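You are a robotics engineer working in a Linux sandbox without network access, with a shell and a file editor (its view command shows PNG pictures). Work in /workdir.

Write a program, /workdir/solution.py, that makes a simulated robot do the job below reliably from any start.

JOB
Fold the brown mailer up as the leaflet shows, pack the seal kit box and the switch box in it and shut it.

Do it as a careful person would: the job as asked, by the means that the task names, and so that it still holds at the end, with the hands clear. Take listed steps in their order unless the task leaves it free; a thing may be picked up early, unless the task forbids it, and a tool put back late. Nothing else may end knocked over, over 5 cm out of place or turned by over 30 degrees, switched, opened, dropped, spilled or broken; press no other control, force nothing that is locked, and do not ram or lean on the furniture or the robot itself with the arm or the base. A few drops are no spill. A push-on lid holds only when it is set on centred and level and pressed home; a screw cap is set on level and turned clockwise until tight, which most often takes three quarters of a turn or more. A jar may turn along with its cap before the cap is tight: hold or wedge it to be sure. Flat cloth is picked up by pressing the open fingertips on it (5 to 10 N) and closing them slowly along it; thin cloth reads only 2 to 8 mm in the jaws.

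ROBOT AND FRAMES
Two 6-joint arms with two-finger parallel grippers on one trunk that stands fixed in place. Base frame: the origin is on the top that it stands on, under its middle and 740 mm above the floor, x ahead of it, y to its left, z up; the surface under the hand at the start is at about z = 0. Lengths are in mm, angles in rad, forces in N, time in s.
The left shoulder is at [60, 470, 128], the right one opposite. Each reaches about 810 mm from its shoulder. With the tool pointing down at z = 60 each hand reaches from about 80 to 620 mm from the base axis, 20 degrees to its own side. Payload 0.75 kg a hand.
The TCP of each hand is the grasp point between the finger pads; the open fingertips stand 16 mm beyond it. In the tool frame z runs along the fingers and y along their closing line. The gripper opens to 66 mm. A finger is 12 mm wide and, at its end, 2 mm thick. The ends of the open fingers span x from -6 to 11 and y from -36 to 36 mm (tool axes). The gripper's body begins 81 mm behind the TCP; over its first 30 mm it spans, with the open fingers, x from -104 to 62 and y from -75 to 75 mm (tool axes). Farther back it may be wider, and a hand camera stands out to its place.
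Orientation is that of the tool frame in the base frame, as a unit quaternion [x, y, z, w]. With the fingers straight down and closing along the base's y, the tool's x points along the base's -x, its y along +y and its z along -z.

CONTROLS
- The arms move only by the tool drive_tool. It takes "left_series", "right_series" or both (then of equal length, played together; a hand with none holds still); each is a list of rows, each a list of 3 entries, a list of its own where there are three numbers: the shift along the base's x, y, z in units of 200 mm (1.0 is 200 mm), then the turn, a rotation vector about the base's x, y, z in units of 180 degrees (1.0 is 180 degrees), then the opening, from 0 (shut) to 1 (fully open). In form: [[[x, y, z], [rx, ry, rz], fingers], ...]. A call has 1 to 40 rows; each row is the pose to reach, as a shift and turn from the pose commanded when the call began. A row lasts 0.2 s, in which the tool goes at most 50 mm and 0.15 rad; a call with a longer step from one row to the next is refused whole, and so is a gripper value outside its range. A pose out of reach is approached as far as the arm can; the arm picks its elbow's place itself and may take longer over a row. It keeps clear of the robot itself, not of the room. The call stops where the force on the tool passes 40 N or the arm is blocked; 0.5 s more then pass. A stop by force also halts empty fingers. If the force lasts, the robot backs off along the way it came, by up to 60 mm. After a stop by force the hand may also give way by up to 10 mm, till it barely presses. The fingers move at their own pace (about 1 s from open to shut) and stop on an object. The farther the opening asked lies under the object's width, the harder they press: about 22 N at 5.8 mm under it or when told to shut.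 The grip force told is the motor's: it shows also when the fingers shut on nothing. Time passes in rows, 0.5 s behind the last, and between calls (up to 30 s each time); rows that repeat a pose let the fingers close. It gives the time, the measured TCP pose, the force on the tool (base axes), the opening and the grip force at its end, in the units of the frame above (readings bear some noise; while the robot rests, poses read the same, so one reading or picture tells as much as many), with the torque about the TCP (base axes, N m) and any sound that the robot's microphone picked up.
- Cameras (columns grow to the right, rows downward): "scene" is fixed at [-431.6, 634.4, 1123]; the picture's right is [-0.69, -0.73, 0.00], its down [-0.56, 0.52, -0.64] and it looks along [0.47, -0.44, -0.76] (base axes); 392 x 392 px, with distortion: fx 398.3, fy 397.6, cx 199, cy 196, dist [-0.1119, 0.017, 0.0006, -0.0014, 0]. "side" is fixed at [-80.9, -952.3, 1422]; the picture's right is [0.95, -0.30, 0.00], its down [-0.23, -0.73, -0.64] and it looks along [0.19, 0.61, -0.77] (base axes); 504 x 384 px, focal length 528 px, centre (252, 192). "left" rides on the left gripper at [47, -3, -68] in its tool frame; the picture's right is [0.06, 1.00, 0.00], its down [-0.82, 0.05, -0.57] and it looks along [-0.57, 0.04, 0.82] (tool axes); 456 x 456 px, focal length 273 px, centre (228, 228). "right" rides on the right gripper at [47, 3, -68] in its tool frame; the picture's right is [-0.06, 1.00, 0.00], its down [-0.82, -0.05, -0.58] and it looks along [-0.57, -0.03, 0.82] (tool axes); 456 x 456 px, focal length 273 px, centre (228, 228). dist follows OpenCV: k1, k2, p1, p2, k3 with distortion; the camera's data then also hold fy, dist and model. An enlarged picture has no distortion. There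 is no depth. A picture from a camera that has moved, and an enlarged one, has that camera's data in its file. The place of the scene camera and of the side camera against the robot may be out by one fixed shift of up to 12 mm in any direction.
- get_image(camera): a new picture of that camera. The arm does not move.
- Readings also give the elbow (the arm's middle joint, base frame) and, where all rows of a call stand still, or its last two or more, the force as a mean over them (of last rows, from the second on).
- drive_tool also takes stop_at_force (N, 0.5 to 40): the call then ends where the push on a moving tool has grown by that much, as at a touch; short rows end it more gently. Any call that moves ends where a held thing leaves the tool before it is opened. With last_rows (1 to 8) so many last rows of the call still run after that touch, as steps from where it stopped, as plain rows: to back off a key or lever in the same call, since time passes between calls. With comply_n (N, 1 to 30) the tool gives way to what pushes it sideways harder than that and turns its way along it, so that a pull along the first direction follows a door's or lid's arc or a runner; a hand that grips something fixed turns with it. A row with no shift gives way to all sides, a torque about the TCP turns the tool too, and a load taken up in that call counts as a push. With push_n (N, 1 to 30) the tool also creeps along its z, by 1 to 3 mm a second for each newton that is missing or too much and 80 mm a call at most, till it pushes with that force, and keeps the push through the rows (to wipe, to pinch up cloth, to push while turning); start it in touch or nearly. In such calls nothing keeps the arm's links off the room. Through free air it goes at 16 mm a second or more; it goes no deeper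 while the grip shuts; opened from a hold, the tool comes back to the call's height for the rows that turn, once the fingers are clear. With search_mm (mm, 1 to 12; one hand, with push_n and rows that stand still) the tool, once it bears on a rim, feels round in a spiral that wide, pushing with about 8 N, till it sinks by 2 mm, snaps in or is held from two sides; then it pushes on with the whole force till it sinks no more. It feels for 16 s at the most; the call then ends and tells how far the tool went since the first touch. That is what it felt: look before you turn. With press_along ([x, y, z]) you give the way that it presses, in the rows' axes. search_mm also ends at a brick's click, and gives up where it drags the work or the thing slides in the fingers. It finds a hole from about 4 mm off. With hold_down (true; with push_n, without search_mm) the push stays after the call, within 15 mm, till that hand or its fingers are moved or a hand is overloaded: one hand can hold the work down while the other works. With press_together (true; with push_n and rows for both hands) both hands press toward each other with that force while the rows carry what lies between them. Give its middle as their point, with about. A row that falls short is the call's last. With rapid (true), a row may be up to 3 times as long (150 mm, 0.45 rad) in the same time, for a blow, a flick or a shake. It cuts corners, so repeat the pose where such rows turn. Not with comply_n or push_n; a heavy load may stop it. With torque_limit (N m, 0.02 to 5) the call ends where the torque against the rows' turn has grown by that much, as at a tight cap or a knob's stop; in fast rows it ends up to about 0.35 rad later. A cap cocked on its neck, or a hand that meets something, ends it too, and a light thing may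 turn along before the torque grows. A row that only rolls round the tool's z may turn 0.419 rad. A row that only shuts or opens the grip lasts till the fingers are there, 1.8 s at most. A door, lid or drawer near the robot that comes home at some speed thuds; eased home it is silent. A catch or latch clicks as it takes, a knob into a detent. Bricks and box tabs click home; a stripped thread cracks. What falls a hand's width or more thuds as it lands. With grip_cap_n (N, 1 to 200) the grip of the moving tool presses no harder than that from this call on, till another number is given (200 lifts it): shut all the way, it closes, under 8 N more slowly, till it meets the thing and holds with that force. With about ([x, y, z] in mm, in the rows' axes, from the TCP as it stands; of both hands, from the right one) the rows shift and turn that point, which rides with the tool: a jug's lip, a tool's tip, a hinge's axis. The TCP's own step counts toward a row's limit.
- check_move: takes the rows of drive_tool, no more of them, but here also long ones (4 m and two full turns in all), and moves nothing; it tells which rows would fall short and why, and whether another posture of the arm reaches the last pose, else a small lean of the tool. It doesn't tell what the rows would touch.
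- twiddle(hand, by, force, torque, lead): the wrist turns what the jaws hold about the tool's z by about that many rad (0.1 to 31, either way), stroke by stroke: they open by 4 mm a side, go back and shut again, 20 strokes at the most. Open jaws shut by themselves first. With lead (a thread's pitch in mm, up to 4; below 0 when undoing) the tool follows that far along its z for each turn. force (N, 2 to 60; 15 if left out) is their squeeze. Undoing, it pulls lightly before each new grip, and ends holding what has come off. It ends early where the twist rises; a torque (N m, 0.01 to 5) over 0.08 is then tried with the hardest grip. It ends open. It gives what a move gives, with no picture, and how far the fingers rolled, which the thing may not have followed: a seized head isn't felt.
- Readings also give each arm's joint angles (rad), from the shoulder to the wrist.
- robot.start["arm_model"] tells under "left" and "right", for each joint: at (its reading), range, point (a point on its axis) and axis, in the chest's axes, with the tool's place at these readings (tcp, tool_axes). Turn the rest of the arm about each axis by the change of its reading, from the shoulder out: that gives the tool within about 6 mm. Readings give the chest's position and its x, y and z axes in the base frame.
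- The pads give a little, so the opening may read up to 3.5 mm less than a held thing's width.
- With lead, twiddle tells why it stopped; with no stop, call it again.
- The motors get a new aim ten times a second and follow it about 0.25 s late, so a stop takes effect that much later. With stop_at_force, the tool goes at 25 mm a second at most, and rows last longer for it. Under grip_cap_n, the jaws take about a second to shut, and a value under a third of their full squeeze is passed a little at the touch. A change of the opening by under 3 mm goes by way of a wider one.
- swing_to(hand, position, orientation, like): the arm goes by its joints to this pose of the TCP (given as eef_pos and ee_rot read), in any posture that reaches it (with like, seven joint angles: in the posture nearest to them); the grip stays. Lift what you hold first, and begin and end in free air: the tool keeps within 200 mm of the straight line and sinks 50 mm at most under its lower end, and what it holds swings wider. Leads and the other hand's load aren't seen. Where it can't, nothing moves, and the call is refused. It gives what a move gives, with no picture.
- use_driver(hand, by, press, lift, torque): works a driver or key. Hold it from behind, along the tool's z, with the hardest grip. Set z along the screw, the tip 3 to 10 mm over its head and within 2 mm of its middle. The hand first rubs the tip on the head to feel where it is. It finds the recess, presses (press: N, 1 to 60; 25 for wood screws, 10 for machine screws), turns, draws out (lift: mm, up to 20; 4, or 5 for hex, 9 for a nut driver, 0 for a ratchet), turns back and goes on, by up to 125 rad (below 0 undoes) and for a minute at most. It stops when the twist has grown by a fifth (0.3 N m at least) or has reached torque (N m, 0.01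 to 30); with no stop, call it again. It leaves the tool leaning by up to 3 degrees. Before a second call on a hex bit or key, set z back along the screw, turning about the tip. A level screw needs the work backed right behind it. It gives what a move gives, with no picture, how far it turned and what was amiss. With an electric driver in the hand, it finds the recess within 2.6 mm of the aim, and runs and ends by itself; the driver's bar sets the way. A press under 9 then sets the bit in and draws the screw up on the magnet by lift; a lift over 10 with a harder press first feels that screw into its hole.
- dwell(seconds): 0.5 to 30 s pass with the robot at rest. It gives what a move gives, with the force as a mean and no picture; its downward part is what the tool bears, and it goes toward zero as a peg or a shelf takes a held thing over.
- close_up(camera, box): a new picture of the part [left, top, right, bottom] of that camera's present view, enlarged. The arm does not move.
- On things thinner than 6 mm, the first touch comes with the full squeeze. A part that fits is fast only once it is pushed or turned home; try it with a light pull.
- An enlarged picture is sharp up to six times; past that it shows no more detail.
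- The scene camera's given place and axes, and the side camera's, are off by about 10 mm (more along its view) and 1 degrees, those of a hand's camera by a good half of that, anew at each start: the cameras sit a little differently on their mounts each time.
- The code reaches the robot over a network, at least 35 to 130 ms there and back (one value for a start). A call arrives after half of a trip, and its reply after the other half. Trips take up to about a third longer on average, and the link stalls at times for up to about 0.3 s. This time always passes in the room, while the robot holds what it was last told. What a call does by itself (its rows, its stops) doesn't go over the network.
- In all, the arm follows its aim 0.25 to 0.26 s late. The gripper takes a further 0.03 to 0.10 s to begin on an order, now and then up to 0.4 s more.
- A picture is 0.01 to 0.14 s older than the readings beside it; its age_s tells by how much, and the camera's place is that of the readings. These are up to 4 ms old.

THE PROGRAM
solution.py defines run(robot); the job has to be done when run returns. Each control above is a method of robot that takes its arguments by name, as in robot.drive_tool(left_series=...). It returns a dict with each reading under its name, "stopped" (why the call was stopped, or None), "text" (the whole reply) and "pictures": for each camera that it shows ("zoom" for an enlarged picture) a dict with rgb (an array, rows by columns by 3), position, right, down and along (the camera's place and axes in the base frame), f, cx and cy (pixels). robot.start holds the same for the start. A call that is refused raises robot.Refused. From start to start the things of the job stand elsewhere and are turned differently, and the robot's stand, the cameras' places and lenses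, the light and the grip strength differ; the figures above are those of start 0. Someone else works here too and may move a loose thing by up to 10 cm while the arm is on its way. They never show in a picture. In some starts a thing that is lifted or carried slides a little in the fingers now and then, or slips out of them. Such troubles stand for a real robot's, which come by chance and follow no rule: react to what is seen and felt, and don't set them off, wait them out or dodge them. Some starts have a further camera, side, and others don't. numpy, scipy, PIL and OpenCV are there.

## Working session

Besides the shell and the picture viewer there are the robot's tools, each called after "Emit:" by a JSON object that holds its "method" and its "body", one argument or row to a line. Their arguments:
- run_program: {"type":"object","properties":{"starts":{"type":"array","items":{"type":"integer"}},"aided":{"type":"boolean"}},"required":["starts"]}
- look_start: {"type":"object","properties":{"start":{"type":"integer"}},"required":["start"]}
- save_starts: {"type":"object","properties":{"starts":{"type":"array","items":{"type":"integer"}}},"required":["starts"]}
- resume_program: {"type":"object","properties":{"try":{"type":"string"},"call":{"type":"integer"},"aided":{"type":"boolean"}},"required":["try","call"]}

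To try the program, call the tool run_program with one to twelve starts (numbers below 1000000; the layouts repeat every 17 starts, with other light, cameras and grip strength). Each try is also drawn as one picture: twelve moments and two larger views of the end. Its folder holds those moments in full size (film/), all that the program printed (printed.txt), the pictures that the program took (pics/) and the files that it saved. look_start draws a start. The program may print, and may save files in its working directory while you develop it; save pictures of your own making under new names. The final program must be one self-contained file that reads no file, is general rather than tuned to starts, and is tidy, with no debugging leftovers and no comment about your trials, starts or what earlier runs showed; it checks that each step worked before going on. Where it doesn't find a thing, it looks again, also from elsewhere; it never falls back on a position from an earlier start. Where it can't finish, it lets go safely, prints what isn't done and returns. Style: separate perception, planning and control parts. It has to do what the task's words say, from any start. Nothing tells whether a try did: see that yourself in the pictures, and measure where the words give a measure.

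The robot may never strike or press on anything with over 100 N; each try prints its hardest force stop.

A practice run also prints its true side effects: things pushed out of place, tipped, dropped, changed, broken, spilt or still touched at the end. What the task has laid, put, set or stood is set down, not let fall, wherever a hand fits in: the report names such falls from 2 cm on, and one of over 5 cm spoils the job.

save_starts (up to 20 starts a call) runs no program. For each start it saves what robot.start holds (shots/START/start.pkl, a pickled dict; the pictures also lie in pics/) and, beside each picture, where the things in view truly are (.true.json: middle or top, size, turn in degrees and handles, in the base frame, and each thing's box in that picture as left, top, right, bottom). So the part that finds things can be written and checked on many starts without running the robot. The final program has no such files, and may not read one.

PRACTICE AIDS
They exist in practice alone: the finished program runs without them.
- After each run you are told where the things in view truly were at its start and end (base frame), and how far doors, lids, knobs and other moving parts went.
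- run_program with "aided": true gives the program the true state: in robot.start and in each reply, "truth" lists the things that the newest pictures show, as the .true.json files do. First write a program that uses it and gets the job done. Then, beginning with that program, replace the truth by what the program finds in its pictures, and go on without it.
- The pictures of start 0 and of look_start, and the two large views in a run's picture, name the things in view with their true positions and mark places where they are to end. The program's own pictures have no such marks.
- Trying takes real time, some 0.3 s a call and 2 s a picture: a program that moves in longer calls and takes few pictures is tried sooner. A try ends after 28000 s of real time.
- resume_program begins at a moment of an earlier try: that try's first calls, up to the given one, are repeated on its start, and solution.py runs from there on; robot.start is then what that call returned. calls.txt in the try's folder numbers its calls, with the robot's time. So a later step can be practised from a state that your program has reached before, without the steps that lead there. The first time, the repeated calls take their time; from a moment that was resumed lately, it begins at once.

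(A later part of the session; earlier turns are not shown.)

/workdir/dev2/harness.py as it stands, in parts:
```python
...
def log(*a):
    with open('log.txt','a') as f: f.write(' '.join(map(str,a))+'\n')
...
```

Emit:
{"method": "run_program", "body": {
  "starts": [17,18,19,20,22,23,24,26],
  "aided": true
}}

```text
start 17: the program ran to its end; ended at 283 s after 265 calls; force stops 0; side effects: none; picture: runs/049_start17/film.png
truly, at the start (base frame, mm): brown mailer middle [143.0, 189.0, 2.0], turned -117.0 degrees; seal kit box middle [547.0, -54.0, 10.0], turned -113.0 degrees; brown mailer inside top [146.0, 187.0, 3.0], turned -117.0 degrees; switch box middle [108.0, -165.0, 11.0], turned 169.0 degrees; mailer leaflet middle [557.0, 275.0, 133.0], turned -80.0 degrees; stapler arm middle [581.0, -425.0, 41.0], turned to -0.0 degrees (shut 0.0, open 9.0); brown mailer left inner wall middle [238.0, 372.0, 2.0], turned to 0.0 degrees (shut 90.0, open 0.0); brown mailer left back ear middle [283.0, 254.0, 2.0], turned to 0.0 degrees (shut 90.0, open 0.0); brown mailer left wall top middle [221.0, 340.0, 2.0], turned to 0.0 degrees (shut 90.0, open 0.0); brown mailer left lid wing middle [363.0, 201.0, 2.0], turned to 0.0 degrees (shut 90.0, open 0.0); stapler middle [580.0, -425.0, 16.0], turned 20.0 degrees; brown mailer left outer wall middle [204.0, 306.0, 2.0], turned to 0.0 degrees (shut 90.0, open 0.0); brown mailer left front ear middle [116.0, 341.0, 2.0], turned to -0.0 degrees (shut 90.0, open 0.0); brown mailer back wall middle [228.0, 145.0, 2.0], turned to -0.0 degrees (shut 90.0, open 0.0); brown mailer lid middle [311.0, 101.0, 2.0], turned to -0.0 degrees (shut 90.0, open 0.0); brown mailer tuck flap middle [391.0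, 60.0, 2.0], turned to -0.0 degrees (shut 90.0, open 0.0)
truly, at the end (base frame, mm): brown mailer middle [81.0, 131.0, 2.0], turned -115.0 degrees; seal kit box middle [497.0, -300.0, 10.0], turned 179.0 degrees; brown mailer inside top [84.0, 129.0, 3.0], turned -115.0 degrees; switch box middle [276.0, -341.0, 11.0], turned 180.0 degrees; brown mailer right back ear middle [114.0, -20.0, 2.0], turned to 0.1 degrees (shut 90.0, open 0.0); brown mailer left wall top middle [154.0, 285.0, 2.0], turned to 0.0 degrees (shut 90.0, open 0.0); brown mailer left inner wall middle [169.0, 318.0, 2.0], turned to 0.0 degrees (shut 90.0, open 0.0); brown mailer left outer wall middle [138.0, 251.0, 2.0], turned to -0.0 degrees (shut 90.0, open 0.0); brown mailer left front ear middle [48.0, 282.0, 2.0], turned to 0.0 degrees (shut 90.0, open 0.0); brown mailer right lid wing middle [204.0, -52.0, 2.0], turned to 0.0 degrees (shut 90.0, open 0.0); brown mailer right outer wall middle [24.0, 11.0, 2.0], turned to 0.0 degrees (shut 90.0, open 0.0); brown mailer right wall top middle [8.0, -22.0, 2.0], turned to 0.0 degrees (shut 90.0, open 0.0); brown mailer right inner wall middle [-8.0, -56.0, 2.0], turned to 0.0 degrees (shut 90.0, open 0.0); brown mailer left back ear middle [218.0, 201.0, 2.0], turned to 0.2 degrees (shut 90.0, open 0.0); brown mailer back wall middle [167.0, 90.0, 2.0], turned to 0.0 degrees (shut 90.0, open 0.0); brown mailer lid middle [252.0, 50.0, 2.0], turned to 0.0 degrees (shut 90.0, open 0.0)
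truly, parts that move: stapler arm turns from 0 (shut) to 9 (open) degrees: -0 at the start, -0 to -0 on the way, -0 at the end; brown mailer left inner wall turns from 90 (shut) to 0 (open) degrees: 0 at the start, 0 to 0 on the way, 0 at the end; brown mailer left back ear turns from 90 (shut) to 0 (open) degrees: 0 at the start, 0 to 0.3 on the way, 0.2 at the end; brown mailer left wall top turns from 90 (shut) to 0 (open) degrees: 0 at the start, 0 to 0 on the way, 0 at the end; brown mailer left lid wing turns from 90 (shut) to 0 (open) degrees: 0 at the start, 0 to 0.2 on the way, 0.2 at the end; brown mailer left outer wall turns from 90 (shut) to 0 (open) degrees: 0 at the start, 0 to 0.1 on the way, -0 at the end; brown mailer left front ear turns from 90 (shut) to 0 (open) degrees: -0 at the start, -0 to -0 on the way, 0 at the end; brown mailer back wall turns from 90 (shut) to 0 (open) degrees: -0 at the start, -0 to -0 on the way, 0 at the end

start 18: the program ran to its end; ended at 1261 s after 783 calls; force stops 3, the hardest at 45 N; side effects: none; picture: runs/049_start18/film.png
truly, at the start (base frame, mm): brown mailer middle [82.0, 182.0, 2.0], turned -101.0 degrees; seal kit box middle [326.0, -86.0, 10.0], turned -62.0 degrees; brown mailer inside top [86.0, 181.0, 3.0], turned -101.0 degrees; switch box middle [188.0, -144.0, 11.0], turned 117.0 degrees; brown mailer right lid wing middle [246.0, 35.0, 2.0], turned to 0.0 degrees (shut 90.0, open 0.0); brown mailer tuck flap middle [356.0, 128.0, 2.0], turned to -0.0 degrees (shut 90.0, open 0.0); brown mailer lid middle [268.0, 145.0, 2.0], turned to -0.0 degrees (shut 90.0, open 0.0); brown mailer right back ear middle [150.0, 43.0, 2.0], turned to 0.0 degrees (shut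 90.0, open 0.0); brown mailer back wall middle [176.0, 163.0, 2.0], turned to -0.0 degrees (shut 90.0, open 0.0); mailer leaflet middle [551.0, 142.0, 133.0], turned -89.0 degrees; brown mailer left lid wing middle [290.0, 255.0, 2.0], turned to 0.0 degrees (shut 90.0, open 0.0); brown mailer right outer wall middle [56.0, 52.0, 2.0], turned to 0.0 degrees (shut 90.0, open 0.0); brown mailer right wall top middle [49.0, 15.0, 2.0], turned to 0.0 degrees (shut 90.0, open 0.0); brown mailer right inner wall middle [42.0, -21.0, 2.0], turned to 0.0 degrees (shut 90.0, open 0.0); brown mailer left back ear middle [198.0, 284.0, 2.0], turned to 0.0 degrees (shut 90.0, open 0.0); brown mailer left outer wall middle [107.0, 312.0, 2.0], turned to 0.0 degrees (shut 90.0, open 0.0)
truly, at the end (base frame, mm): brown mailer middle [309.0, 7.0, 2.0], turned -89.0 degrees; seal kit box middle [313.0, -28.0, 13.0], turned 0.0 degrees; brown mailer inside top [313.0, 8.0, 3.0], turned -89.0 degrees; switch box middle [312.0, 37.0, 14.0], turned -179.0 degrees; brown mailer tuck flap middle [339.0, 8.0, 209.0], turned to 46.0 degrees (shut 90.0, open 0.0); brown mailer right lid wing middle [343.0, -78.0, 128.0], turned to 91.3 degrees (shut 90.0, open 0.0); brown mailer left lid wing middle [339.0, 95.0, 128.0], turned to 90.9 degrees (shut 90.0, open 0.0); brown mailer right wall top middle [311.0, -88.0, 69.0], turned to 94.3 degrees (shut 90.0, open 0.0); brown mailer left wall top middle [307.0, 103.0, 70.0], turned to 82.8 degrees (shut 90.0, open 0.0); brown mailer lid middle [367.0, 9.0, 129.0], turned to 4.3 degrees (shut 90.0, open 0.0); brown mailer right front ear middle [276.0, -89.0, 36.0], turned to 89.5 degrees (shut 90.0, open 0.0); brown mailer right outer wall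 middle [311.0, -91.0, 36.0], turned to 89.6 degrees (shut 90.0, open 0.0); brown mailer left front ear middle [271.0, 102.0, 36.0], turned to 89.5 degrees (shut 90.0, open 0.0); brown mailer left outer wall middle [306.0, 106.0, 36.0], turned to 89.6 degrees (shut 90.0, open 0.0); brown mailer right inner wall middle [311.0, -84.0, 36.0], turned to 85.1 degrees (shut 90.0, open 0.0); brown mailer left inner wall middle [307.0, 99.0, 37.0], turned to 96.6 degrees (shut 90.0, open 0.0)
truly, parts that move: brown mailer right lid wing turns from 90 (shut) to 0 (open) degrees: 0 at the start, 0 to 153 on the way, 91.3 at the end; brown mailer tuck flap turns from 90 (shut) to 0 (open) degrees: -0 at the start, -30.9 to 97.2 on the way, 46 at the end; brown mailer lid turns from 90 (shut) to 0 (open) degrees: -0 at the start, -2.5 to 17.1 on the way, 4.3 at the end; brown mailer right back ear turns from 90 (shut) to 0 (open) degrees: 0 at the start, -2.3 to 130.3 on the way, 89.5 at the end; brown mailer back wall turns from 90 (shut) to 0 (open) degrees: -0 at the start, -0 to 142.7 on the way, 89.7 at the end; brown mailer left lid wing turns from 90 (shut) to 0 (open) degrees: 0 at the start, 0 to 152.8 on the way, 90.9 at the end; brown mailer right outer wall turns from 90 (shut) to 0 (open) degrees: 0 at the start, -1.3 to 90.3 on the way, 89.6 at the end; brown mailer right wall top turns from 90 (shut) to 0 (open) degrees: 0 at the start, -0.5 to 98 on the way, 94.3 at the end

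start 19: the program ran to its end; ended at 1296 s after 819 calls; force stops 0; side effects: none; picture: runs/049_start19/film.png
truly, at the start (base frame, mm): brown mailer middle [82.0, 188.0, 2.0], turned -79.0 degrees; seal kit box middle [211.0, -99.0, 10.0], turned 115.0 degrees; brown mailer inside top [86.0, 189.0, 3.0], turned -79.0 degrees; switch box middle [132.0, -270.0, 11.0], turned -127.0 degrees; brown mailer right lid wing middle [290.0, 115.0, 2.0], turned to 0.0 degrees (shut 90.0, open 0.0); brown mailer right back ear middle [198.0, 87.0, 2.0], turned to 0.0 degrees (shut 90.0, open 0.0); brown mailer right inner wall middle [122.0, -14.0, 2.0], turned to 0.0 degrees (shut 90.0, open 0.0); brown mailer right wall top middle [115.0, 22.0, 2.0], turned to 0.0 degrees (shut 90.0, open 0.0); brown mailer right outer wall middle [108.0, 58.0, 2.0], turned to 0.0 degrees (shut 90.0, open 0.0); mailer leaflet middle [553.0, 84.0, 133.0], turned -87.0 degrees; brown mailer lid middle [267.0, 226.0, 2.0], turned to -0.0 degrees (shut 90.0, open 0.0); brown mailer back wall middle [175.0, 207.0, 2.0], turned to -0.0 degrees (shut 90.0, open 0.0); brown mailer tuck flap middle [356.0, 243.0, 2.0], turned to -0.0 degrees (shut 90.0, open 0.0); brown mailer left lid wing middle [246.0, 336.0, 2.0], turned to 0.0 degrees (shut 90.0, open 0.0); brown mailer right front ear middle [14.0, 49.0, 2.0], turned to -0.0 degrees (shut 90.0, open 0.0); brown mailer left back ear middle [150.0, 327.0, 2.0], turned to 0.0 degrees (shut 90.0, open 0.0)
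truly, at the end (base frame, mm): brown mailer middle [288.0, -6.0, 2.0], turned -92.0 degrees; seal kit box middle [295.0, -39.0, 13.0], turned 179.0 degrees; switch box middle [294.0, 24.0, 14.0], turned -2.0 degrees; brown mailer left wall top middle [290.0, 90.0, 70.0], turned to 80.8 degrees (shut 90.0, open 0.0); brown mailer right wall top middle [285.0, -101.0, 70.0], turned to 82.3 degrees (shut 90.0, open 0.0); brown mailer left lid wing middle [291.0, 82.0, 42.0], turned to 89.2 degrees (shut 90.0, open 0.0); brown mailer left front ear middle [255.0, 91.0, 36.0], turned to 89.5 degrees (shut 90.0, open 0.0); brown mailer right lid wing middle [286.0, -93.0, 42.0], turned to 89.5 degrees (shut 90.0, open 0.0); brown mailer left outer wall middle [290.0, 93.0, 36.0], turned to 89.7 degrees (shut 90.0, open 0.0); brown mailer right front ear middle [249.0, -100.0, 36.0], turned to 89.5 degrees (shut 90.0, open 0.0); brown mailer left inner wall middle [290.0, 86.0, 37.0], turned to 98.6 degrees (shut 90.0, open 0.0); brown mailer right outer wall middle [285.0, -104.0, 36.0], turned to 89.6 degrees (shut 90.0, open 0.0); brown mailer right inner wall middle [285.0, -97.0, 37.0], turned to 97.1 degrees (shut 90.0, open 0.0); brown mailer right back ear middle [318.0, -102.0, 34.0], turned to 89.6 degrees (shut 90.0, open 0.0); brown mailer left back ear middle [324.0, 89.0, 34.0], turned to 89.6 degrees (shut 90.0, open 0.0); brown mailer lid middle [288.0, -6.0, 67.0], turned to 91.1 degrees (shut 90.0, open 0.0)
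truly, parts that move: brown mailer right lid wing turns from 90 (shut) to 0 (open) degrees: 0 at the start, 0 to 150 on the way, 89.5 at the end; brown mailer right back ear turns from 90 (shut) to 0 (open) degrees: 0 at the start, -9.6 to 129.6 on the way, 89.6 at the end; brown mailer right inner wall turns from 90 (shut) to 0 (open) degrees: 0 at the start, -0.2 to 109.7 on the way, 97.1 at the end; brown mailer right wall top turns from 90 (shut) to 0 (open) degrees: 0 at the start, -0.5 to 94.6 on the way, 82.3 at the end; brown mailer right outer wall turns from 90 (shut) to 0 (open) degrees: 0 at the start, -1 to 90.4 on the way, 89.6 at the end; brown mailer lid turns from 90 (shut) to 0 (open) degrees: -0 at the start, -4.9 to 91.1 on the way, 91.1 at the end; brown mailer back wall turns from 90 (shut) to 0 (open) degrees: -0 at the start, -0 to 140.6 on the way, 91.1 at the end; brown mailer tuck flap turns from 90 (shut) to 0 (open) degrees: -0 at the start, -21 to 105.7 on the way, 88.5 at the end

start 20: the program ran to its end; ended at 1193 s after 717 calls; force stops 0; side effects: none; picture: runs/049_start20/film.png
truly, at the start (base frame, mm): brown mailer middle [125.0, 157.0, 2.0], turned -105.0 degrees; seal kit box middle [416.0, -326.0, 10.0], turned 2.0 degrees; brown mailer inside top [129.0, 156.0, 3.0], turned -105.0 degrees; switch box middle [240.0, -191.0, 11.0], turned -142.0 degrees; brown mailer lid middle [308.0, 109.0, 2.0], turned to -0.0 degrees (shut 90.0, open 0.0); brown mailer tuck flap middle [396.0, 86.0, 2.0], turned to -0.0 degrees (shut 90.0, open 0.0); brown mailer left lid wing middle [337.0, 218.0, 2.0], turned to 0.0 degrees (shut 90.0, open 0.0); brown mailer right lid wing middle [281.0, 0.0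, 2.0], turned to 0.0 degrees (shut 90.0, open 0.0); brown mailer back wall middle [218.0, 132.0, 2.0], turned to -0.0 degrees (shut 90.0, open 0.0); mailer leaflet middle [551.0, 41.0, 133.0], turned -90.0 degrees; brown mailer left back ear middle [247.0, 251.0, 2.0], turned to 0.0 degrees (shut 90.0, open 0.0); brown mailer right back ear middle [185.0, 14.0, 2.0], turned to 0.0 degrees (shut 90.0, open 0.0); brown mailer left outer wall middle [158.0, 285.0, 2.0], turned to 0.0 degrees (shut 90.0, open 0.0); brown mailer right outer wall middle [92.0, 28.0, 2.0], turned to 0.0 degrees (shut 90.0, open 0.0); brown mailer right inner wall middle [73.0, -43.0, 2.0], turned to 0.0 degrees (shut 90.0, open 0.0); brown mailer right wall top middle [82.0, -8.0, 2.0], turned to 0.0 degrees (shut 90.0, open 0.0)
truly, at the end (base frame, mm): brown mailer middle [277.0, 2.0, 2.0], turned -91.0 degrees; seal kit box middle [282.0, -31.0, 13.0], turned 179.0 degrees; brown mailer inside top [281.0, 2.0, 3.0], turned -91.0 degrees; switch box middle [282.0, 32.0, 14.0], turned 178.0 degrees; brown mailer right wall top middle [276.0, -93.0, 70.0], turned to 80.8 degrees (shut 90.0, open 0.0); brown mailer left wall top middle [278.0, 98.0, 70.0], turned to 83.9 degrees (shut 90.0, open 0.0); brown mailer right lid wing middle [276.0, -85.0, 42.0], turned to 90.1 degrees (shut 90.0, open 0.0); brown mailer left lid wing middle [278.0, 89.0, 42.0], turned to 90.7 degrees (shut 90.0, open 0.0); brown mailer right front ear middle [239.0, -92.0, 36.0], turned to 89.5 degrees (shut 90.0, open 0.0); brown mailer left front ear middle [241.0, 98.0, 36.0], turned to 89.5 degrees (shut 90.0, open 0.0); brown mailer right outer wall middle [276.0, -96.0, 36.0], turned to 89.7 degrees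 (shut 90.0, open 0.0); brown mailer right inner wall middle [276.0, -89.0, 37.0], turned to 98.5 degrees (shut 90.0, open 0.0); brown mailer left outer wall middle [278.0, 101.0, 36.0], turned to 89.6 degrees (shut 90.0, open 0.0); brown mailer left inner wall middle [278.0, 94.0, 37.0], turned to 95.4 degrees (shut 90.0, open 0.0); brown mailer right back ear middle [309.0, -93.0, 34.0], turned to 89.6 degrees (shut 90.0, open 0.0); brown mailer left back ear middle [311.0, 97.0, 34.0], turned to 89.6 degrees (shut 90.0, open 0.0)
truly, parts that move: brown mailer lid turns from 90 (shut) to 0 (open) degrees: -0 at the start, -3.6 to 91.1 on the way, 91.1 at the end; brown mailer tuck flap turns from 90 (shut) to 0 (open) degrees: -0 at the start, -25.8 to 109.9 on the way, 88.4 at the end; brown mailer left lid wing turns from 90 (shut) to 0 (open) degrees: 0 at the start, 0 to 151.9 on the way, 90.7 at the end; brown mailer right lid wing turns from 90 (shut) to 0 (open) degrees: 0 at the start, 0 to 150.8 on the way, 90.1 at the end; brown mailer back wall turns from 90 (shut) to 0 (open) degrees: -0 at the start, -0 to 141.8 on the way, 91.1 at the end; brown mailer left back ear turns from 90 (shut) to 0 (open) degrees: 0 at the start, -12 to 130.3 on the way, 89.6 at the end; brown mailer right back ear turns from 90 (shut) to 0 (open) degrees: 0 at the start, -2.5 to 129.6 on the way, 89.6 at the end; brown mailer left outer wall turns from 90 (shut) to 0 (open) degrees: 0 at the start, -1.6 to 90.4 on the way, 89.6 at the end

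start 22: the program ran to its end; ended at 308 s after 270 calls; force stops 0; side effects: none; picture: runs/049_start22/film.png
truly, at the start (base frame, mm): brown mailer middle [125.0, 182.0, 2.0], turned -101.0 degrees; seal kit box middle [406.0, -217.0, 10.0], turned -101.0 degrees; brown mailer inside top [129.0, 181.0, 3.0], turned -101.0 degrees; switch box middle [340.0, -40.0, 11.0], turned -179.0 degrees; brown mailer right lid wing middle [291.0, 35.0, 2.0], turned to 0.0 degrees (shut 90.0, open 0.0); brown mailer left lid wing middle [333.0, 256.0, 2.0], turned to 0.0 degrees (shut 90.0, open 0.0); brown mailer left back ear middle [241.0, 284.0, 2.0], turned to 0.0 degrees (shut 90.0, open 0.0); brown mailer tuck flap middle [400.0, 129.0, 2.0], turned to -0.0 degrees (shut 90.0, open 0.0); brown mailer right back ear middle [195.0, 43.0, 2.0], turned to 0.0 degrees (shut 90.0, open 0.0); brown mailer lid middle [311.0, 146.0, 2.0], turned to -0.0 degrees (shut 90.0, open 0.0); mailer leaflet middle [555.0, 252.0, 133.0], turned -84.0 degrees; brown mailer back wall middle [219.0, 164.0, 2.0], turned to -0.0 degrees (shut 90.0, open 0.0); brown mailer left outer wall middle [150.0, 312.0, 2.0], turned to 0.0 degrees (shut 90.0, open 0.0); brown mailer left wall top middle [157.0, 348.0, 2.0], turned to 0.0 degrees (shut 90.0, open 0.0); brown mailer left inner wall middle [164.0, 384.0, 2.0], turned to 0.0 degrees (shut 90.0, open 0.0); brown mailer right wall top middle [93.0, 15.0, 2.0], turned to 0.0 degrees (shut 90.0, open 0.0)
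truly, at the end (base frame, mm): brown mailer middle [80.0, 155.0, 2.0], turned -104.0 degrees; seal kit box middle [418.0, -319.0, 10.0], turned 0.0 degrees; brown mailer inside top [84.0, 154.0, 3.0], turned -104.0 degrees; switch box middle [341.0, -439.0, 11.0], turned 180.0 degrees; brown mailer left wall top middle [121.0, 320.0, 2.0], turned to -0.0 degrees (shut 90.0, open 0.0); brown mailer left inner wall middle [129.0, 356.0, 2.0], turned to 0.0 degrees (shut 90.0, open 0.0); brown mailer right back ear middle [143.0, 14.0, 2.0], turned to 0.0 degrees (shut 90.0, open 0.0); brown mailer left outer wall middle [112.0, 284.0, 2.0], turned to 0.0 degrees (shut 90.0, open 0.0); brown mailer left back ear middle [200.0, 249.0, 13.0], turned to 25.6 degrees (shut 90.0, open 0.0); brown mailer right wall top middle [40.0, -10.0, 2.0], turned to -0.0 degrees (shut 90.0, open 0.0); brown mailer right outer wall middle [49.0, 26.0, 2.0], turned to 0.0 degrees (shut 90.0, open 0.0); brown mailer right inner wall middle [31.0, -46.0, 2.0], turned to -0.0 degrees (shut 90.0, open 0.0); brown mailer right lid wing middle [238.0, 0.0, 2.0], turned to 0.1 degrees (shut 90.0, open 0.0); brown mailer left front ear middle [18.0, 296.0, 2.0], turned to 0.0 degrees (shut 90.0, open 0.0); brown mailer back wall middle [173.0, 132.0, 2.0], turned to -0.0 degrees (shut 90.0, open 0.0); brown mailer right front ear middle [-40.0, 58.0, 2.0], turned to -0.0 degrees (shut 90.0, open 0.0)
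truly, parts that move: brown mailer right lid wing turns from 90 (shut) to 0 (open) degrees: 0 at the start, 0 to 0.1 on the way, 0.1 at the end; brown mailer left lid wing turns from 90 (shut) to 0 (open) degrees: 0 at the start, 0 to 0.2 on the way, 0.2 at the end; brown mailer left back ear turns from 90 (shut) to 0 (open) degrees: 0 at the start, 0 to 57.4 on the way, 25.6 at the end; brown mailer tuck flap turns from 90 (shut) to 0 (open) degrees: -0 at the start, -0 to -0 on the way, -0 at the end; brown mailer right back ear turns from 90 (shut) to 0 (open) degrees: 0 at the start, 0 to 0 on the way, 0 at the end; brown mailer lid turns from 90 (shut) to 0 (open) degrees: -0 at the start, -0 to -0 on the way, 0 at the end; brown mailer back wall turns from 90 (shut) to 0 (open) degrees: -0 at the start, -0 to -0 on the way, -0 at the end; brown mailer left outer wall turns from 90 (shut) to 0 (open) degrees: 0 at the start, 0 to 0.1 on the way, 0 at the end

start 23: the program ran to its end; ended at 458 s after 343 calls; force stops 0; side effects: none; picture: runs/049_start23/film.png
truly, at the start (base frame, mm): brown mailer middle [112.0, 167.0, 2.0], turned -105.0 degrees; seal kit box middle [366.0, -305.0, 10.0], turned 7.0 degrees; brown mailer inside top [116.0, 166.0, 3.0], turned -105.0 degrees; switch box middle [299.0, -63.0, 11.0], turned 157.0 degrees; mailer leaflet middle [527.0, 259.0, 133.0], turned -93.0 degrees; brown mailer right lid wing middle [267.0, 10.0, 2.0], turned to 0.0 degrees (shut 90.0, open 0.0); brown mailer right back ear middle [172.0, 24.0, 2.0], turned to 0.0 degrees (shut 90.0, open 0.0); brown mailer left lid wing middle [324.0, 227.0, 2.0], turned to 0.0 degrees (shut 90.0, open 0.0); brown mailer lid middle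 [295.0, 119.0, 2.0], turned to -0.0 degrees (shut 90.0, open 0.0); brown mailer tuck flap middle [382.0, 96.0, 2.0], turned to -0.0 degrees (shut 90.0, open 0.0); brown mailer left back ear middle [234.0, 261.0, 2.0], turned to 0.0 degrees (shut 90.0, open 0.0); brown mailer right inner wall middle [59.0, -33.0, 2.0], turned to 0.0 degrees (shut 90.0, open 0.0); brown mailer right wall top middle [69.0, 3.0, 2.0], turned to 0.0 degrees (shut 90.0, open 0.0); brown mailer right outer wall middle [78.0, 39.0, 2.0], turned to 0.0 degrees (shut 90.0, open 0.0); brown mailer back wall middle [204.0, 142.0, 2.0], turned to -0.0 degrees (shut 90.0, open 0.0); brown mailer left inner wall middle [164.0, 367.0, 2.0], turned to 0.0 degrees (shut 90.0, open 0.0)
truly, at the end (base frame, mm): brown mailer middle [286.0, -6.0, 2.0], turned -92.0 degrees; seal kit box middle [366.0, -305.0, 10.0], turned 7.0 degrees; brown mailer inside top [290.0, -6.0, 3.0], turned -92.0 degrees; switch box middle [316.0, -425.0, 11.0], turned 179.0 degrees; brown mailer right lid wing middle [372.0, -121.0, 127.0], turned to 0.1 degrees (shut 90.0, open 0.0); brown mailer left lid wing middle [378.0, 104.0, 127.0], turned to 0.4 degrees (shut 90.0, open 0.0); brown mailer tuck flap middle [395.0, -9.0, 215.0], turned to -0.0 degrees (shut 90.0, open 0.0); brown mailer lid middle [375.0, -8.0, 126.0], turned to 0.1 degrees (shut 90.0, open 0.0); brown mailer left front ear middle [227.0, 119.0, 34.0], turned to 3.2 degrees (shut 90.0, open 0.0); brown mailer right front ear middle [217.0, -126.0, 34.0], turned to -1.1 degrees (shut 90.0, open 0.0); brown mailer right back ear middle [349.0, -130.0, 34.0], turned to 3.0 degrees (shut 90.0, open 0.0); brown mailer left back ear middle [361.0, 114.0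, 33.0], turned to -5.6 degrees (shut 90.0, open 0.0); brown mailer left wall top middle [291.0, 164.0, 2.0], turned to 0.1 degrees (shut 90.0, open 0.0); brown mailer right wall top middle [281.0, -176.0, 2.0], turned to 0.2 degrees (shut 90.0, open 0.0); brown mailer left inner wall middle [292.0, 201.0, 2.0], turned to -0.0 degrees (shut 90.0, open 0.0); brown mailer right inner wall middle [280.0, -212.0, 2.0], turned to 0.1 degrees (shut 90.0, open 0.0)
truly, parts that move: brown mailer right lid wing turns from 90 (shut) to 0 (open) degrees: 0 at the start, 0 to 0.1 on the way, 0.1 at the end; brown mailer right back ear turns from 90 (shut) to 0 (open) degrees: 0 at the start, -15.8 to 51.6 on the way, 3 at the end; brown mailer left lid wing turns from 90 (shut) to 0 (open) degrees: 0 at the start, 0 to 0.4 on the way, 0.4 at the end; brown mailer lid turns from 90 (shut) to 0 (open) degrees: -0 at the start, -0 to 0.2 on the way, 0.1 at the end; brown mailer tuck flap turns from 90 (shut) to 0 (open) degrees: -0 at the start, -0 to -0 on the way, -0 at the end; brown mailer left back ear turns from 90 (shut) to 0 (open) degrees: 0 at the start, -16.4 to 0.6 on the way, -5.6 at the end; brown mailer right inner wall turns from 90 (shut) to 0 (open) degrees: 0 at the start, 0 to 0.2 on the way, 0.1 at the end; brown mailer right wall top turns from 90 (shut) to 0 (open) degrees: 0 at the start, 0 to 0.3 on the way, 0.2 at the end

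start 24: the program ran to its end; ended at 1319 s after 787 calls; force stops 0; side effects: none; picture: runs/049_start24/film.png
truly, at the start (base frame, mm): brown mailer middle [141.0, 142.0, 2.0], turned -107.0 degrees; seal kit box middle [421.0, 5.0, 13.0], turned -151.0 degrees; brown mailer inside top [145.0, 141.0, 3.0], turned -107.0 degrees; switch box middle [334.0, -280.0, 11.0], turned -82.0 degrees; brown mailer left lid wing middle [356.0, 194.0, 2.0], turned to 0.0 degrees (shut 90.0, open 0.0); brown mailer right lid wing middle [290.0, -21.0, 2.0], turned to 0.0 degrees (shut 90.0, open 0.0); brown mailer lid middle [322.0, 87.0, 2.0], turned to -0.0 degrees (shut 90.0, open 0.0); brown mailer left back ear middle [267.0, 232.0, 2.0], turned to 0.0 degrees (shut 90.0, open 0.0); brown mailer back wall middle [233.0, 114.0, 2.0], turned to -0.0 degrees (shut 90.0, open 0.0); brown mailer tuck flap middle [409.0, 60.0, 2.0], turned to -0.0 degrees (shut 90.0, open 0.0); brown mailer right back ear middle [195.0, -3.0, 2.0], turned to 0.0 degrees (shut 90.0, open 0.0); brown mailer left outer wall middle [180.0, 269.0, 2.0], turned to -0.0 degrees (shut 90.0, open 0.0); brown mailer left wall top middle [191.0, 304.0, 2.0], turned to -0.0 degrees (shut 90.0, open 0.0); brown mailer left inner wall middle [202.0, 340.0, 2.0], turned to -0.0 degrees (shut 90.0, open 0.0); mailer leaflet middle [601.0, 129.0, 133.0], turned -91.0 degrees; brown mailer left front ear middle [87.0, 287.0, 2.0], turned to -0.0 degrees (shut 90.0, open 0.0)
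truly, at the end (base frame, mm): brown mailer middle [289.0, 10.0, 2.0], turned -93.0 degrees; seal kit box middle [290.0, 40.0, 13.0], turned 177.0 degrees; brown mailer inside top [293.0, 10.0, 3.0], turned -93.0 degrees; switch box middle [291.0, -22.0, 14.0], turned -4.0 degrees; brown mailer right wall top middle [284.0, -85.0, 70.0], turned to 81.9 degrees (shut 90.0, open 0.0); brown mailer left wall top middle [294.0, 106.0, 69.0], turned to 93.3 degrees (shut 90.0, open 0.0); brown mailer right lid wing middle [285.0, -76.0, 42.0], turned to 90.3 degrees (shut 90.0, open 0.0); brown mailer left front ear middle [257.0, 107.0, 36.0], turned to 89.5 degrees (shut 90.0, open 0.0); brown mailer right front ear middle [248.0, -83.0, 36.0], turned to 89.5 degrees (shut 90.0, open 0.0); brown mailer left lid wing middle [294.0, 97.0, 42.0], turned to 90.1 degrees (shut 90.0, open 0.0); brown mailer right outer wall middle [284.0, -88.0, 36.0], turned to 89.6 degrees (shut 90.0, open 0.0); brown mailer right inner wall middle [284.0, -81.0, 37.0], turned to 97.4 degrees (shut 90.0, open 0.0); brown mailer left outer wall middle [294.0, 109.0, 36.0], turned to 89.6 degrees (shut 90.0, open 0.0); brown mailer left inner wall middle [294.0, 102.0, 36.0], turned to 86.1 degrees (shut 90.0, open 0.0); brown mailer left back ear middle [327.0, 104.0, 34.0], turned to 89.6 degrees (shut 90.0, open 0.0); brown mailer lid middle [289.0, 10.0, 67.0], turned to 91.1 degrees (shut 90.0, open 0.0)
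truly, parts that move: brown mailer left lid wing turns from 90 (shut) to 0 (open) degrees: 0 at the start, 0 to 151.1 on the way, 90.1 at the end; brown mailer right lid wing turns from 90 (shut) to 0 (open) degrees: 0 at the start, 0 to 151.2 on the way, 90.3 at the end; brown mailer lid turns from 90 (shut) to 0 (open) degrees: -0 at the start, -1.5 to 91.1 on the way, 91.1 at the end; brown mailer left back ear turns from 90 (shut) to 0 (open) degrees: 0 at the start, -13.5 to 131 on the way, 89.6 at the end; brown mailer back wall turns from 90 (shut) to 0 (open) degrees: -0 at the start, -0 to 142.3 on the way, 91.1 at the end; brown mailer tuck flap turns from 90 (shut) to 0 (open) degrees: -0 at the start, -27.3 to 111.6 on the way, 88.5 at the end; brown mailer right back ear turns from 90 (shut) to 0 (open) degrees: 0 at the start, -13.2 to 129.7 on the way, 89.6 at the end; brown mailer left outer wall turns from 90 (shut) to 0 (open) degrees: -0 at the start, -2.9 to 90.3 on the way, 89.6 at the end

start 26: the program ran to its end; ended at 1037 s after 659 calls; force stops 0; side effects: none; picture: runs/049_start26/film.png
truly, at the start (base frame, mm): brown mailer middle [132.0, 111.0, 2.0], turned -94.0 degrees; seal kit box middle [592.0, -302.0, 10.0], turned -86.0 degrees; brown mailer inside top [136.0, 111.0, 3.0], turned -94.0 degrees; switch box middle [360.0, -72.0, 11.0], turned 12.0 degrees; mailer leaflet middle [561.0, 190.0, 133.0], turned -89.0 degrees; brown mailer left lid wing middle [329.0, 210.0, 2.0], turned to 0.0 degrees (shut 90.0, open 0.0); brown mailer tuck flap middle [411.0, 92.0, 2.0], turned to -0.0 degrees (shut 90.0, open 0.0); brown mailer lid middle [321.0, 98.0, 2.0], turned to -0.0 degrees (shut 90.0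, open 0.0); brown mailer left back ear middle [234.0, 227.0, 2.0], turned to 0.0 degrees (shut 90.0, open 0.0); brown mailer back wall middle [227.0, 104.0, 2.0], turned to -0.0 degrees (shut 90.0, open 0.0); brown mailer right lid wing middle [314.0, -14.0, 2.0], turned to 0.0 degrees (shut 90.0, open 0.0); brown mailer right back ear middle [218.0, -18.0, 2.0], turned to 0.0 degrees (shut 90.0, open 0.0); brown mailer left outer wall middle [141.0, 243.0, 2.0], turned to 0.0 degrees (shut 90.0, open 0.0); brown mailer left wall top middle [143.0, 280.0, 2.0], turned to 0.0 degrees (shut 90.0, open 0.0); brown mailer left inner wall middle [146.0, 317.0, 2.0], turned to 0.0 degrees (shut 90.0, open 0.0); brown mailer right outer wall middle [123.0, -21.0, 2.0], turned to 0.0 degrees (shut 90.0, open 0.0)
truly, at the end (base frame, mm): brown mailer middle [309.0, -4.0, 2.0], turned -100.0 degrees; seal kit box middle [592.0, -302.0, 10.0], turned -86.0 degrees; brown mailer inside top [313.0, -4.0, 3.0], turned -100.0 degrees; switch box middle [420.0, -321.0, 11.0], turned -1.0 degrees; brown mailer tuck flap middle [389.0, -18.0, 219.0], turned to -0.0 degrees (shut 90.0, open 0.0); brown mailer left lid wing middle [374.0, 82.0, 132.0], turned to 69.8 degrees (shut 90.0, open 0.0); brown mailer right lid wing middle [362.0, -127.0, 130.0], turned to 1.2 degrees (shut 90.0, open 0.0); brown mailer lid middle [381.0, -16.0, 129.0], turned to 0.4 degrees (shut 90.0, open 0.0); brown mailer left inner wall middle [335.0, 146.0, 49.0], turned to 69.9 degrees (shut 90.0, open 0.0); brown mailer left front ear middle [290.0, 99.0, 36.0], turned to 83.8 degrees (shut 90.0, open 0.0); brown mailer right inner wall middle [275.0, -204.0, 27.0], turned to 0.3 degrees (shut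 90.0, open 0.0); brown mailer left back ear middle [364.0, 89.0, 37.0], turned to 77.4 degrees (shut 90.0, open 0.0); brown mailer front wall middle [246.0, 7.0, 35.0], turned to 85.4 degrees (shut 90.0, open 0.0); brown mailer right wall top middle [281.0, -169.0, 18.0], turned to 0.1 degrees (shut 90.0, open 0.0); brown mailer left wall top middle [338.0, 161.0, 18.0], turned to 38.9 degrees (shut 90.0, open 0.0); brown mailer right back ear middle [329.0, -112.0, 37.0], turned to 72.7 degrees (shut 90.0, open 0.0)
truly, parts that move: brown mailer left lid wing turns from 90 (shut) to 0 (open) degrees: 0 at the start, 0 to 129.8 on the way, 69.8 at the end; brown mailer tuck flap turns from 90 (shut) to 0 (open) degrees: -0 at the start, -0 to -0 on the way, -0 at the end; brown mailer lid turns from 90 (shut) to 0 (open) degrees: -0 at the start, -0.5 to 1.2 on the way, 0.4 at the end; brown mailer left back ear turns from 90 (shut) to 0 (open) degrees: 0 at the start, -14.2 to 130.7 on the way, 77.4 at the end; brown mailer back wall turns from 90 (shut) to 0 (open) degrees: -0 at the start, -0 to 142.9 on the way, 84.6 at the end; brown mailer right lid wing turns from 90 (shut) to 0 (open) degrees: 0 at the start, -9.8 to 4.2 on the way, 1.2 at the end; brown mailer right back ear turns from 90 (shut) to 0 (open) degrees: 0 at the start, -4.3 to 129.9 on the way, 72.7 at the end; brown mailer left outer wall turns from 90 (shut) to 0 (open) degrees: 0 at the start, -1.7 to 90.4 on the way, 11.5 at the end
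```

```bash
cd /workdir; cp -r src /tmp/src_049; cat > tools/ov.sh <<'E'
#!/bin/bash
# tools/ov.sh RUN START : steps, troubles and looks only
grep -vE '^[0-9]+ [0-9]+s |^  plan|^  box' /workdir/runs/$1_start$2/log.txt | sed -n "/${3:-.}/,\$p" | cut -c1-${4:-170}
E
chmod +x tools/ov.sh; for s in 17 22 23; do echo "=== $s"; tools/ov.sh 049 $s; done
```

```text
=== 17
  calibrated M(147,189,-27)  | d(4.1,0.3,0.0)  ['scene', 'side'] 6s [array([-0.3, -0.2, -0.2,  1.2, -0.8, -1.2]), array([-0.6, -0.3,  0.4,  1.7, -1.3, -1. ])]
  look M(147,189,-27)  | d(3.8,0.7,-0.1)  share 0.87 0.3s
#### clearing the switch box away at call 142
  look M(147,189,-28) lo=2 li=-4 | d(4.2,0.6,-0.1) li=-4/0 share 0.87 0.3s
#### clearing the seal kit box away at call 169
  look M(147,189,-28) lo=2 li=-5 | d(4.4,0.5,-0.1) li=-5/0 share 0.87 0.3s
#### sliding the blank into reach at call 208
  look M(95,139,-27) lo=3 li=-5 | d(4.1,0.5,-0.1) li=-5/0 share 0.87 0.5s
#### sliding the blank into reach at call 223
  look M(89,134,-26) lo=2 li=-5 | d(4.1,0.6,-0.1) li=-5/0 share 0.88 0.5s
#### sliding the blank into reach at call 237
  look M(85,132,-26) lo=2 li=-4 | d(3.9,0.4,-0.1) li=-4/0 share 0.89 0.5s
#### sliding the blank into reach at call 251
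  look M(85,131,-25) lo=2 li=-4 | d(4.3,0.0,-0.1) li=-4/0 share 0.88 0.5s
FAILED sliding the blank into reach keeps failing
=== 22
  calibrated M(130,181,-11)  | d(5.2,-0.2,-0.3)  ['scene', 'side'] 6s [array([ 0.4, -0.5, -0.1,  0. , -1.7, -1.2]), array([-0.5,  0.3, -0.6,  0.5,  0.8, -0.7])]
  look M(130,181,-11) ri=-2 | d(4.9,-0.2,-0.3)  share 0.84 0.4s
#### clearing the seal kit box away at call 140
  look M(130,181,-11) li=-3 ro=2 ri=-4 | d(5.1,-0.1,-0.3) ri=-4/0 share 0.85 0.3s
#### clearing the switch box away at call 167
  look M(130,181,-11) lo=2 li=-4 ro=3 ri=-6 | d(5.2,-0.4,-0.4) li=-4/0 ri=-6/0 share 0.84 0.3s
#### sliding the blank into reach at call 195
  look M(87,161,-14) fr=2 lo=3 li=-6 ro=3 ri=-6 | d(5.1,0.4,-0.3) li=-6/0 ri=-6/-0 share 0.84 0.5s
#### raising the back wall at call 210
  look M(85,155,-14) lbe=31 lo=4 li=-7 ro=4 ri=-7 | d(5.2,0.3,-0.4) lbe=31/26 lo=4/0 li=-7/0 ro=4/0 ri=-7/-0 share 0.83 0.9s
raising the back wall: no clear way for the left arm
  look M(85,155,-14) lbe=31 lo=4 li=-8 ro=4 ri=-8 | d(4.8,0.2,-0.3) lbe=31/26 lo=4/0 li=-8/0 ro=4/0 ri=-8/-0 share 0.83 1.4s
#### raising the back wall at call 252
raising the back wall: no clear way for the left arm
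  look M(85,155,-14) lbe=25 lo=5 li=-8 ro=4 ri=-8 | d(5.0,0.4,-0.4) lo=5/0 li=-8/0 ro=4/0 ri=-8/-0 share 0.86 1.1s
#### raising the back wall at call 258
raising the back wall: no clear way for the left arm
  look M(85,155,-14) lbe=25 lo=5 li=-9 ro=5 ri=-8 | d(5.0,0.4,-0.3) lo=5/0 li=-9/0 ro=5/0 ri=-8/-0 share 0.85 1.1s
#### raising the back wall at call 264
raising the back wall: no clear way for the left arm
  look M(85,155,-14) lbe=24 lo=6 li=-10 ro=5 ri=-9 | d(5.0,0.3,-0.4) lo=6/0 li=-10/0 ro=5/0 ri=-9/-0 share 0.86 1.1s
FAILED raising the back wall keeps failing
=== 23
  calibrated M(108,168,-14)  | d(-4.0,1.3,0.9)  ['scene', 'side'] 6s [array([-0.1,  0.4,  0. , -2.5,  2.4,  0. ]), array([ 0.4,  0.1, -0.1,  1.1, -1.5,  5.2])]
  look M(108,168,-14) li=-3 ri=-3 | d(-4.0,1.5,0.8)  share 0.85 0.3s
#### clearing the switch box away at call 140
  look M(108,168,-14) lo=2 li=-4 ro=3 ri=-5 | d(-4.2,1.4,0.8) li=-4/0 ri=-5/0 share 0.88 0.3s
#### sliding the blank into reach at call 167
  look M(92,108,-13) lo=3 li=-5 ro=3 ri=-5 | d(-3.4,1.4,0.8) li=-5/0 ri=-5/-0 share 0.88 0.5s
#### sliding the blank into reach at call 182
  look M(89,98,-12) lo=3 li=-6 ro=3 ri=-5 | d(-3.4,1.2,0.8) li=-6/0 ri=-5/-0 share 0.88 0.5s
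#### raising the back wall at call 196
  look M(94,115,-14) lo=3 li=-5 rbe=20 ro=3 ri=-6 | d(-3.4,1.3,0.8) li=-5/0 ri=-6/0 share 0.85 0.9s
  look M(290,2,0) ba=84 lbe=-6 rbe=2 | d(-1.8,4.3,0.8)  share 0.83 3.4s
#### raising the front wall at call 257
  look M(294,-8,3) ba=81 lbe=-6 lfe=20 | d(-1.7,4.5,0.8)  share 0.83 1.1s
  look M(283,-2,-1) ba=78 fr=85 lbe=-6 lfe=3 | d(-2.5,3.9,0.8)  share 0.85 3.1s
#### folding the left back ear in at call 318
folding the left back ear in: no hand has room for this
  look M(284,-2,-1) ba=77 fr=85 lbe=-6 lfe=3 rbe=2 | d(-2.4,3.7,0.8)  share 0.85 0.6s
#### folding the left back ear in at call 324
folding the left back ear in: no hand has room for this
  look M(283,-2,-1) ba=77 fr=85 lbe=-6 lfe=3 | d(-2.7,3.6,0.8)  share 0.85 0.6s
#### folding the left back ear in at call 331
folding the left back ear in: no hand has room for this
  look M(283,-2,-1) ba=77 fr=85 lbe=-6 lfe=3 | d(-2.5,3.9,0.8)  share 0.86 0.6s
#### folding the left back ear in at call 337
folding the left back ear in: no hand has room for this
  look M(283,-2,-1) ba=78 fr=85 lbe=-6 lfe=3 | d(-2.4,4.0,0.8)  share 0.86 0.6s
FAILED folding the left back ear in keeps failing
```

```bash
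cd /workdir && grep -A16 'sliding the blank into reach at call 2[02]' runs/049_start17/log.txt | cut -c1-150; grep -A3 'at call 252' runs/049_start22/log.txt | cut -c1-200;  grep -B3 -A2 'no clear' runs/049_start22/log.txt | head -8| cut -c1-200; grep -A2 'at call 318' runs/049_start23/log.txt | cut -c1-250; grep -h -A1 '#### folding the left back ear\|#### raising' runs/049_start{18,19,20,24,26}/log.txt | grep plan | cut -c1-220
```

```text
#### sliding the blank into reach at call 208
  plan ('left', 60, 0, 225)  31 {} 0.1s
209 226s dr l e2/1 F[0 0 1] g66.0/0 M(143,189,-27) 
210 229s sw l e1/0 F[ 1 -1 2] g66.0/0 M(143,189,-27) 
213 231s dr l e1/0 F[-1 -1 9] g66.0/0 M(143,189,-27) 
214 234s dr l e6/1 F[ 4 8 13] g66.0/0 M(93,140,-27) 
215 235s dr l e2/0 F[ 1 1 -2] g66.0/0 M(91,139,-27) 
216 238s sw l e2/0 F[ 0 0 -2] g66.0/0 M(91,139,-27) 
217 239s dw M(91,139,-27) 
219 240s sw r e0/0 F[-1 -5 -4] g66.0/0 M(91,139,-27) 
220 241s dw M(91,139,-27) 
  look M(95,139,-27) lo=3 li=-5 | d(4.1,0.5,-0.1) li=-5/0 share 0.87 0.5s
#### sliding the blank into reach at call 223
  plan ('left', 60, 0, 225)  31 {} 0.1s
224 244s dr l e3/0 F[ 1 -1 -1] g66.0/0 M(91,139,-27) 
225 246s sw l e1/0 F[1 0 2] g66.0/0 M(91,139,-27) 
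228 248s dr l e1/0 F[ 0 -1 6] g66.0/0 M(91,139,-27) 
229 249s dr l e6/0 F[ 4 7 10] g65.7/0 M(86,134,-26) 
230 251s dr l e1/0 F[ 0 1 -2] g65.8/0 M(85,134,-26) 
231 253s sw l e1/0 F[ 0 -1 -2] g65.8/0 M(84,133,-26) 
232 254s dw M(84,133,-26) 
234 255s dw M(84,133,-26) 
  look M(89,134,-26) lo=2 li=-5 | d(4.1,0.6,-0.1) li=-5/0 share 0.88 0.5s
#### sliding the blank into reach at call 237
  plan ('left', 60, 0, 225)  31 {} 0.1s
238 258s dr l e3/0 F[ 0 0 -1] g65.8/0 M(84,133,-26) 
239 260s sw l e1/0 F[ 1 -1 1] g65.8/0 M(85,134,-26) 
242 262s dr l e0/0 F[ 1 -1 2] g65.8/0 M(85,134,-26) 
243 264s dr l e6/2 F[ 0 9 16] g65.8/0 M(82,132,-26) 
#### raising the back wall at call 252
  plan ('left', 32, 1) flip -3 {'shoulder': 1, 'left inner': 3, 'table': 5, 'things': 6} 0.4s
  plan ('left', 36, 1) flip -2 {'left inner': 4, 'shoulder': 5, 'things': 5, 'table': 8, 'left wing': 13} 0.4s
raising the back wall: no clear way for the left arm
241 284s dw M(80,155,-14) 
  look M(85,155,-14) lbe=31 lo=4 li=-7 ro=4 ri=-7 | d(5.2,0.3,-0.4) lbe=31/26 lo=4/0 li=-7/0 ro=4/0 ri=-7/-0 share 0.83 0.9s
  plan ('left', 36, 1) flip -1 {'left inner': 4, 'shoulder': 5, 'things': 5, 'table': 8, 'left wing': 13} 0.3s
raising the back wall: no clear way for the left arm
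245 287s sw l e2/0 F[-1 2 -2] g66.0/0 M(80,155,-14) 
246 288s dw M(80,155,-14) 
--
#### raising the back wall at call 252
#### folding the left back ear in at call 318
  plan ('left', Grasp(panel='left back ear', point=(105.5, 133.0), slant=(62.0), facing=1.0))  -100 {'reach': -100} 0.8s
folding the left back ear in: no hand has room for this
  plan ('left', 40, 1) flip -0 {'shoulder': 2, 'left wing': 6, 'table': 11, 'things': 12} 0.2s
  plan ('right', 40, 1) flip -5 {'right wing': -2, 'joints': 1, 'wrist': 5, 'shoulder': 10, 'table': 11} 0.2s
  plan ('left', Grasp(panel='left back ear', point=(105.5, 133.0), slant=(46.00000000000001), facing=1.0))  -6 {'wrist': 0, 'things': 2, 'tuck': 2, 'lid': 5, 'front': 7, 'left wing': 8, 'left front ear': 10} 0.7s
  plan ('left', 40, 1) flip -7 {'shoulder': -5, 'things': 4, 'left wing': 6, 'table': 11} 0.2s
  plan ('right', 40, 1) flip -7 {'right wing': -2, 'things': -1, 'joints': 3, 'wrist': 6, 'table': 11, 'shoulder': 11} 0.2s
  plan ('left', Grasp(panel='left back ear', point=(95.5, 138.0), slant=(62.0), facing=1.0)) flip -12 {'things': -8, 'front': -4, 'left front ear': -3, 'joints': 10, 'table': 12, 'wrist': 13} 0.9s
  plan ('left', 32, 1) flip 5 {'table': 5} 0.2s
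  plan ('right', 40, 1) flip -4 {'right wing': -1, 'joints': 3, 'wrist': 7, 'table': 11, 'shoulder': 12} 0.2s
  plan ('left', Grasp(panel='left back ear', point=(105.5, 133.0), slant=(46.00000000000001), facing=1.0))  -4 {'things': 4, 'wrist': 4, 'tuck': 4, 'lid': 6, 'front': 8, 'left wing': 8, 'left front ear': 10} 0.7s
  plan ('left', 40, 1) flip -4 {'shoulder': -3, 'left wing': 6, 'table': 11} 0.2s
  plan ('left', 40, 1) flip -3 {'shoulder': -2, 'left wing': 6, 'table': 11} 0.2s
  plan ('right', 40, 1) flip -5 {'right wing': -2, 'joints': 3, 'wrist': 6, 'shoulder': 10, 'table': 11} 0.2s
  plan ('left', Grasp(panel='left back ear', point=(111.5, 125.0), slant=(46.00000000000001), facing=1.0))  -2 {'wrist': 3, 'tuck': 3, 'left wing': 6, 'lid': 8} 0.8s
  plan ('left', 40, -1)  1 {'left wing': 5, 'table': 8, 'shoulder': 10, 'joints': 11, 'things': 12} 0.2s
  plan ('right', 40, 1) flip -5 {'right wing': -2, 'wrist': 2, 'joints': 4, 'shoulder': 11, 'table': 11} 0.2s
  plan ('left', Grasp(panel='left back ear', point=(105.5, 133.0), slant=(42.0), facing=1.0))  -5 {'tuck': -1, 'left wing': 3, 'lid': 3, 'wrist': 6, 'front': 14} 0.7s
```

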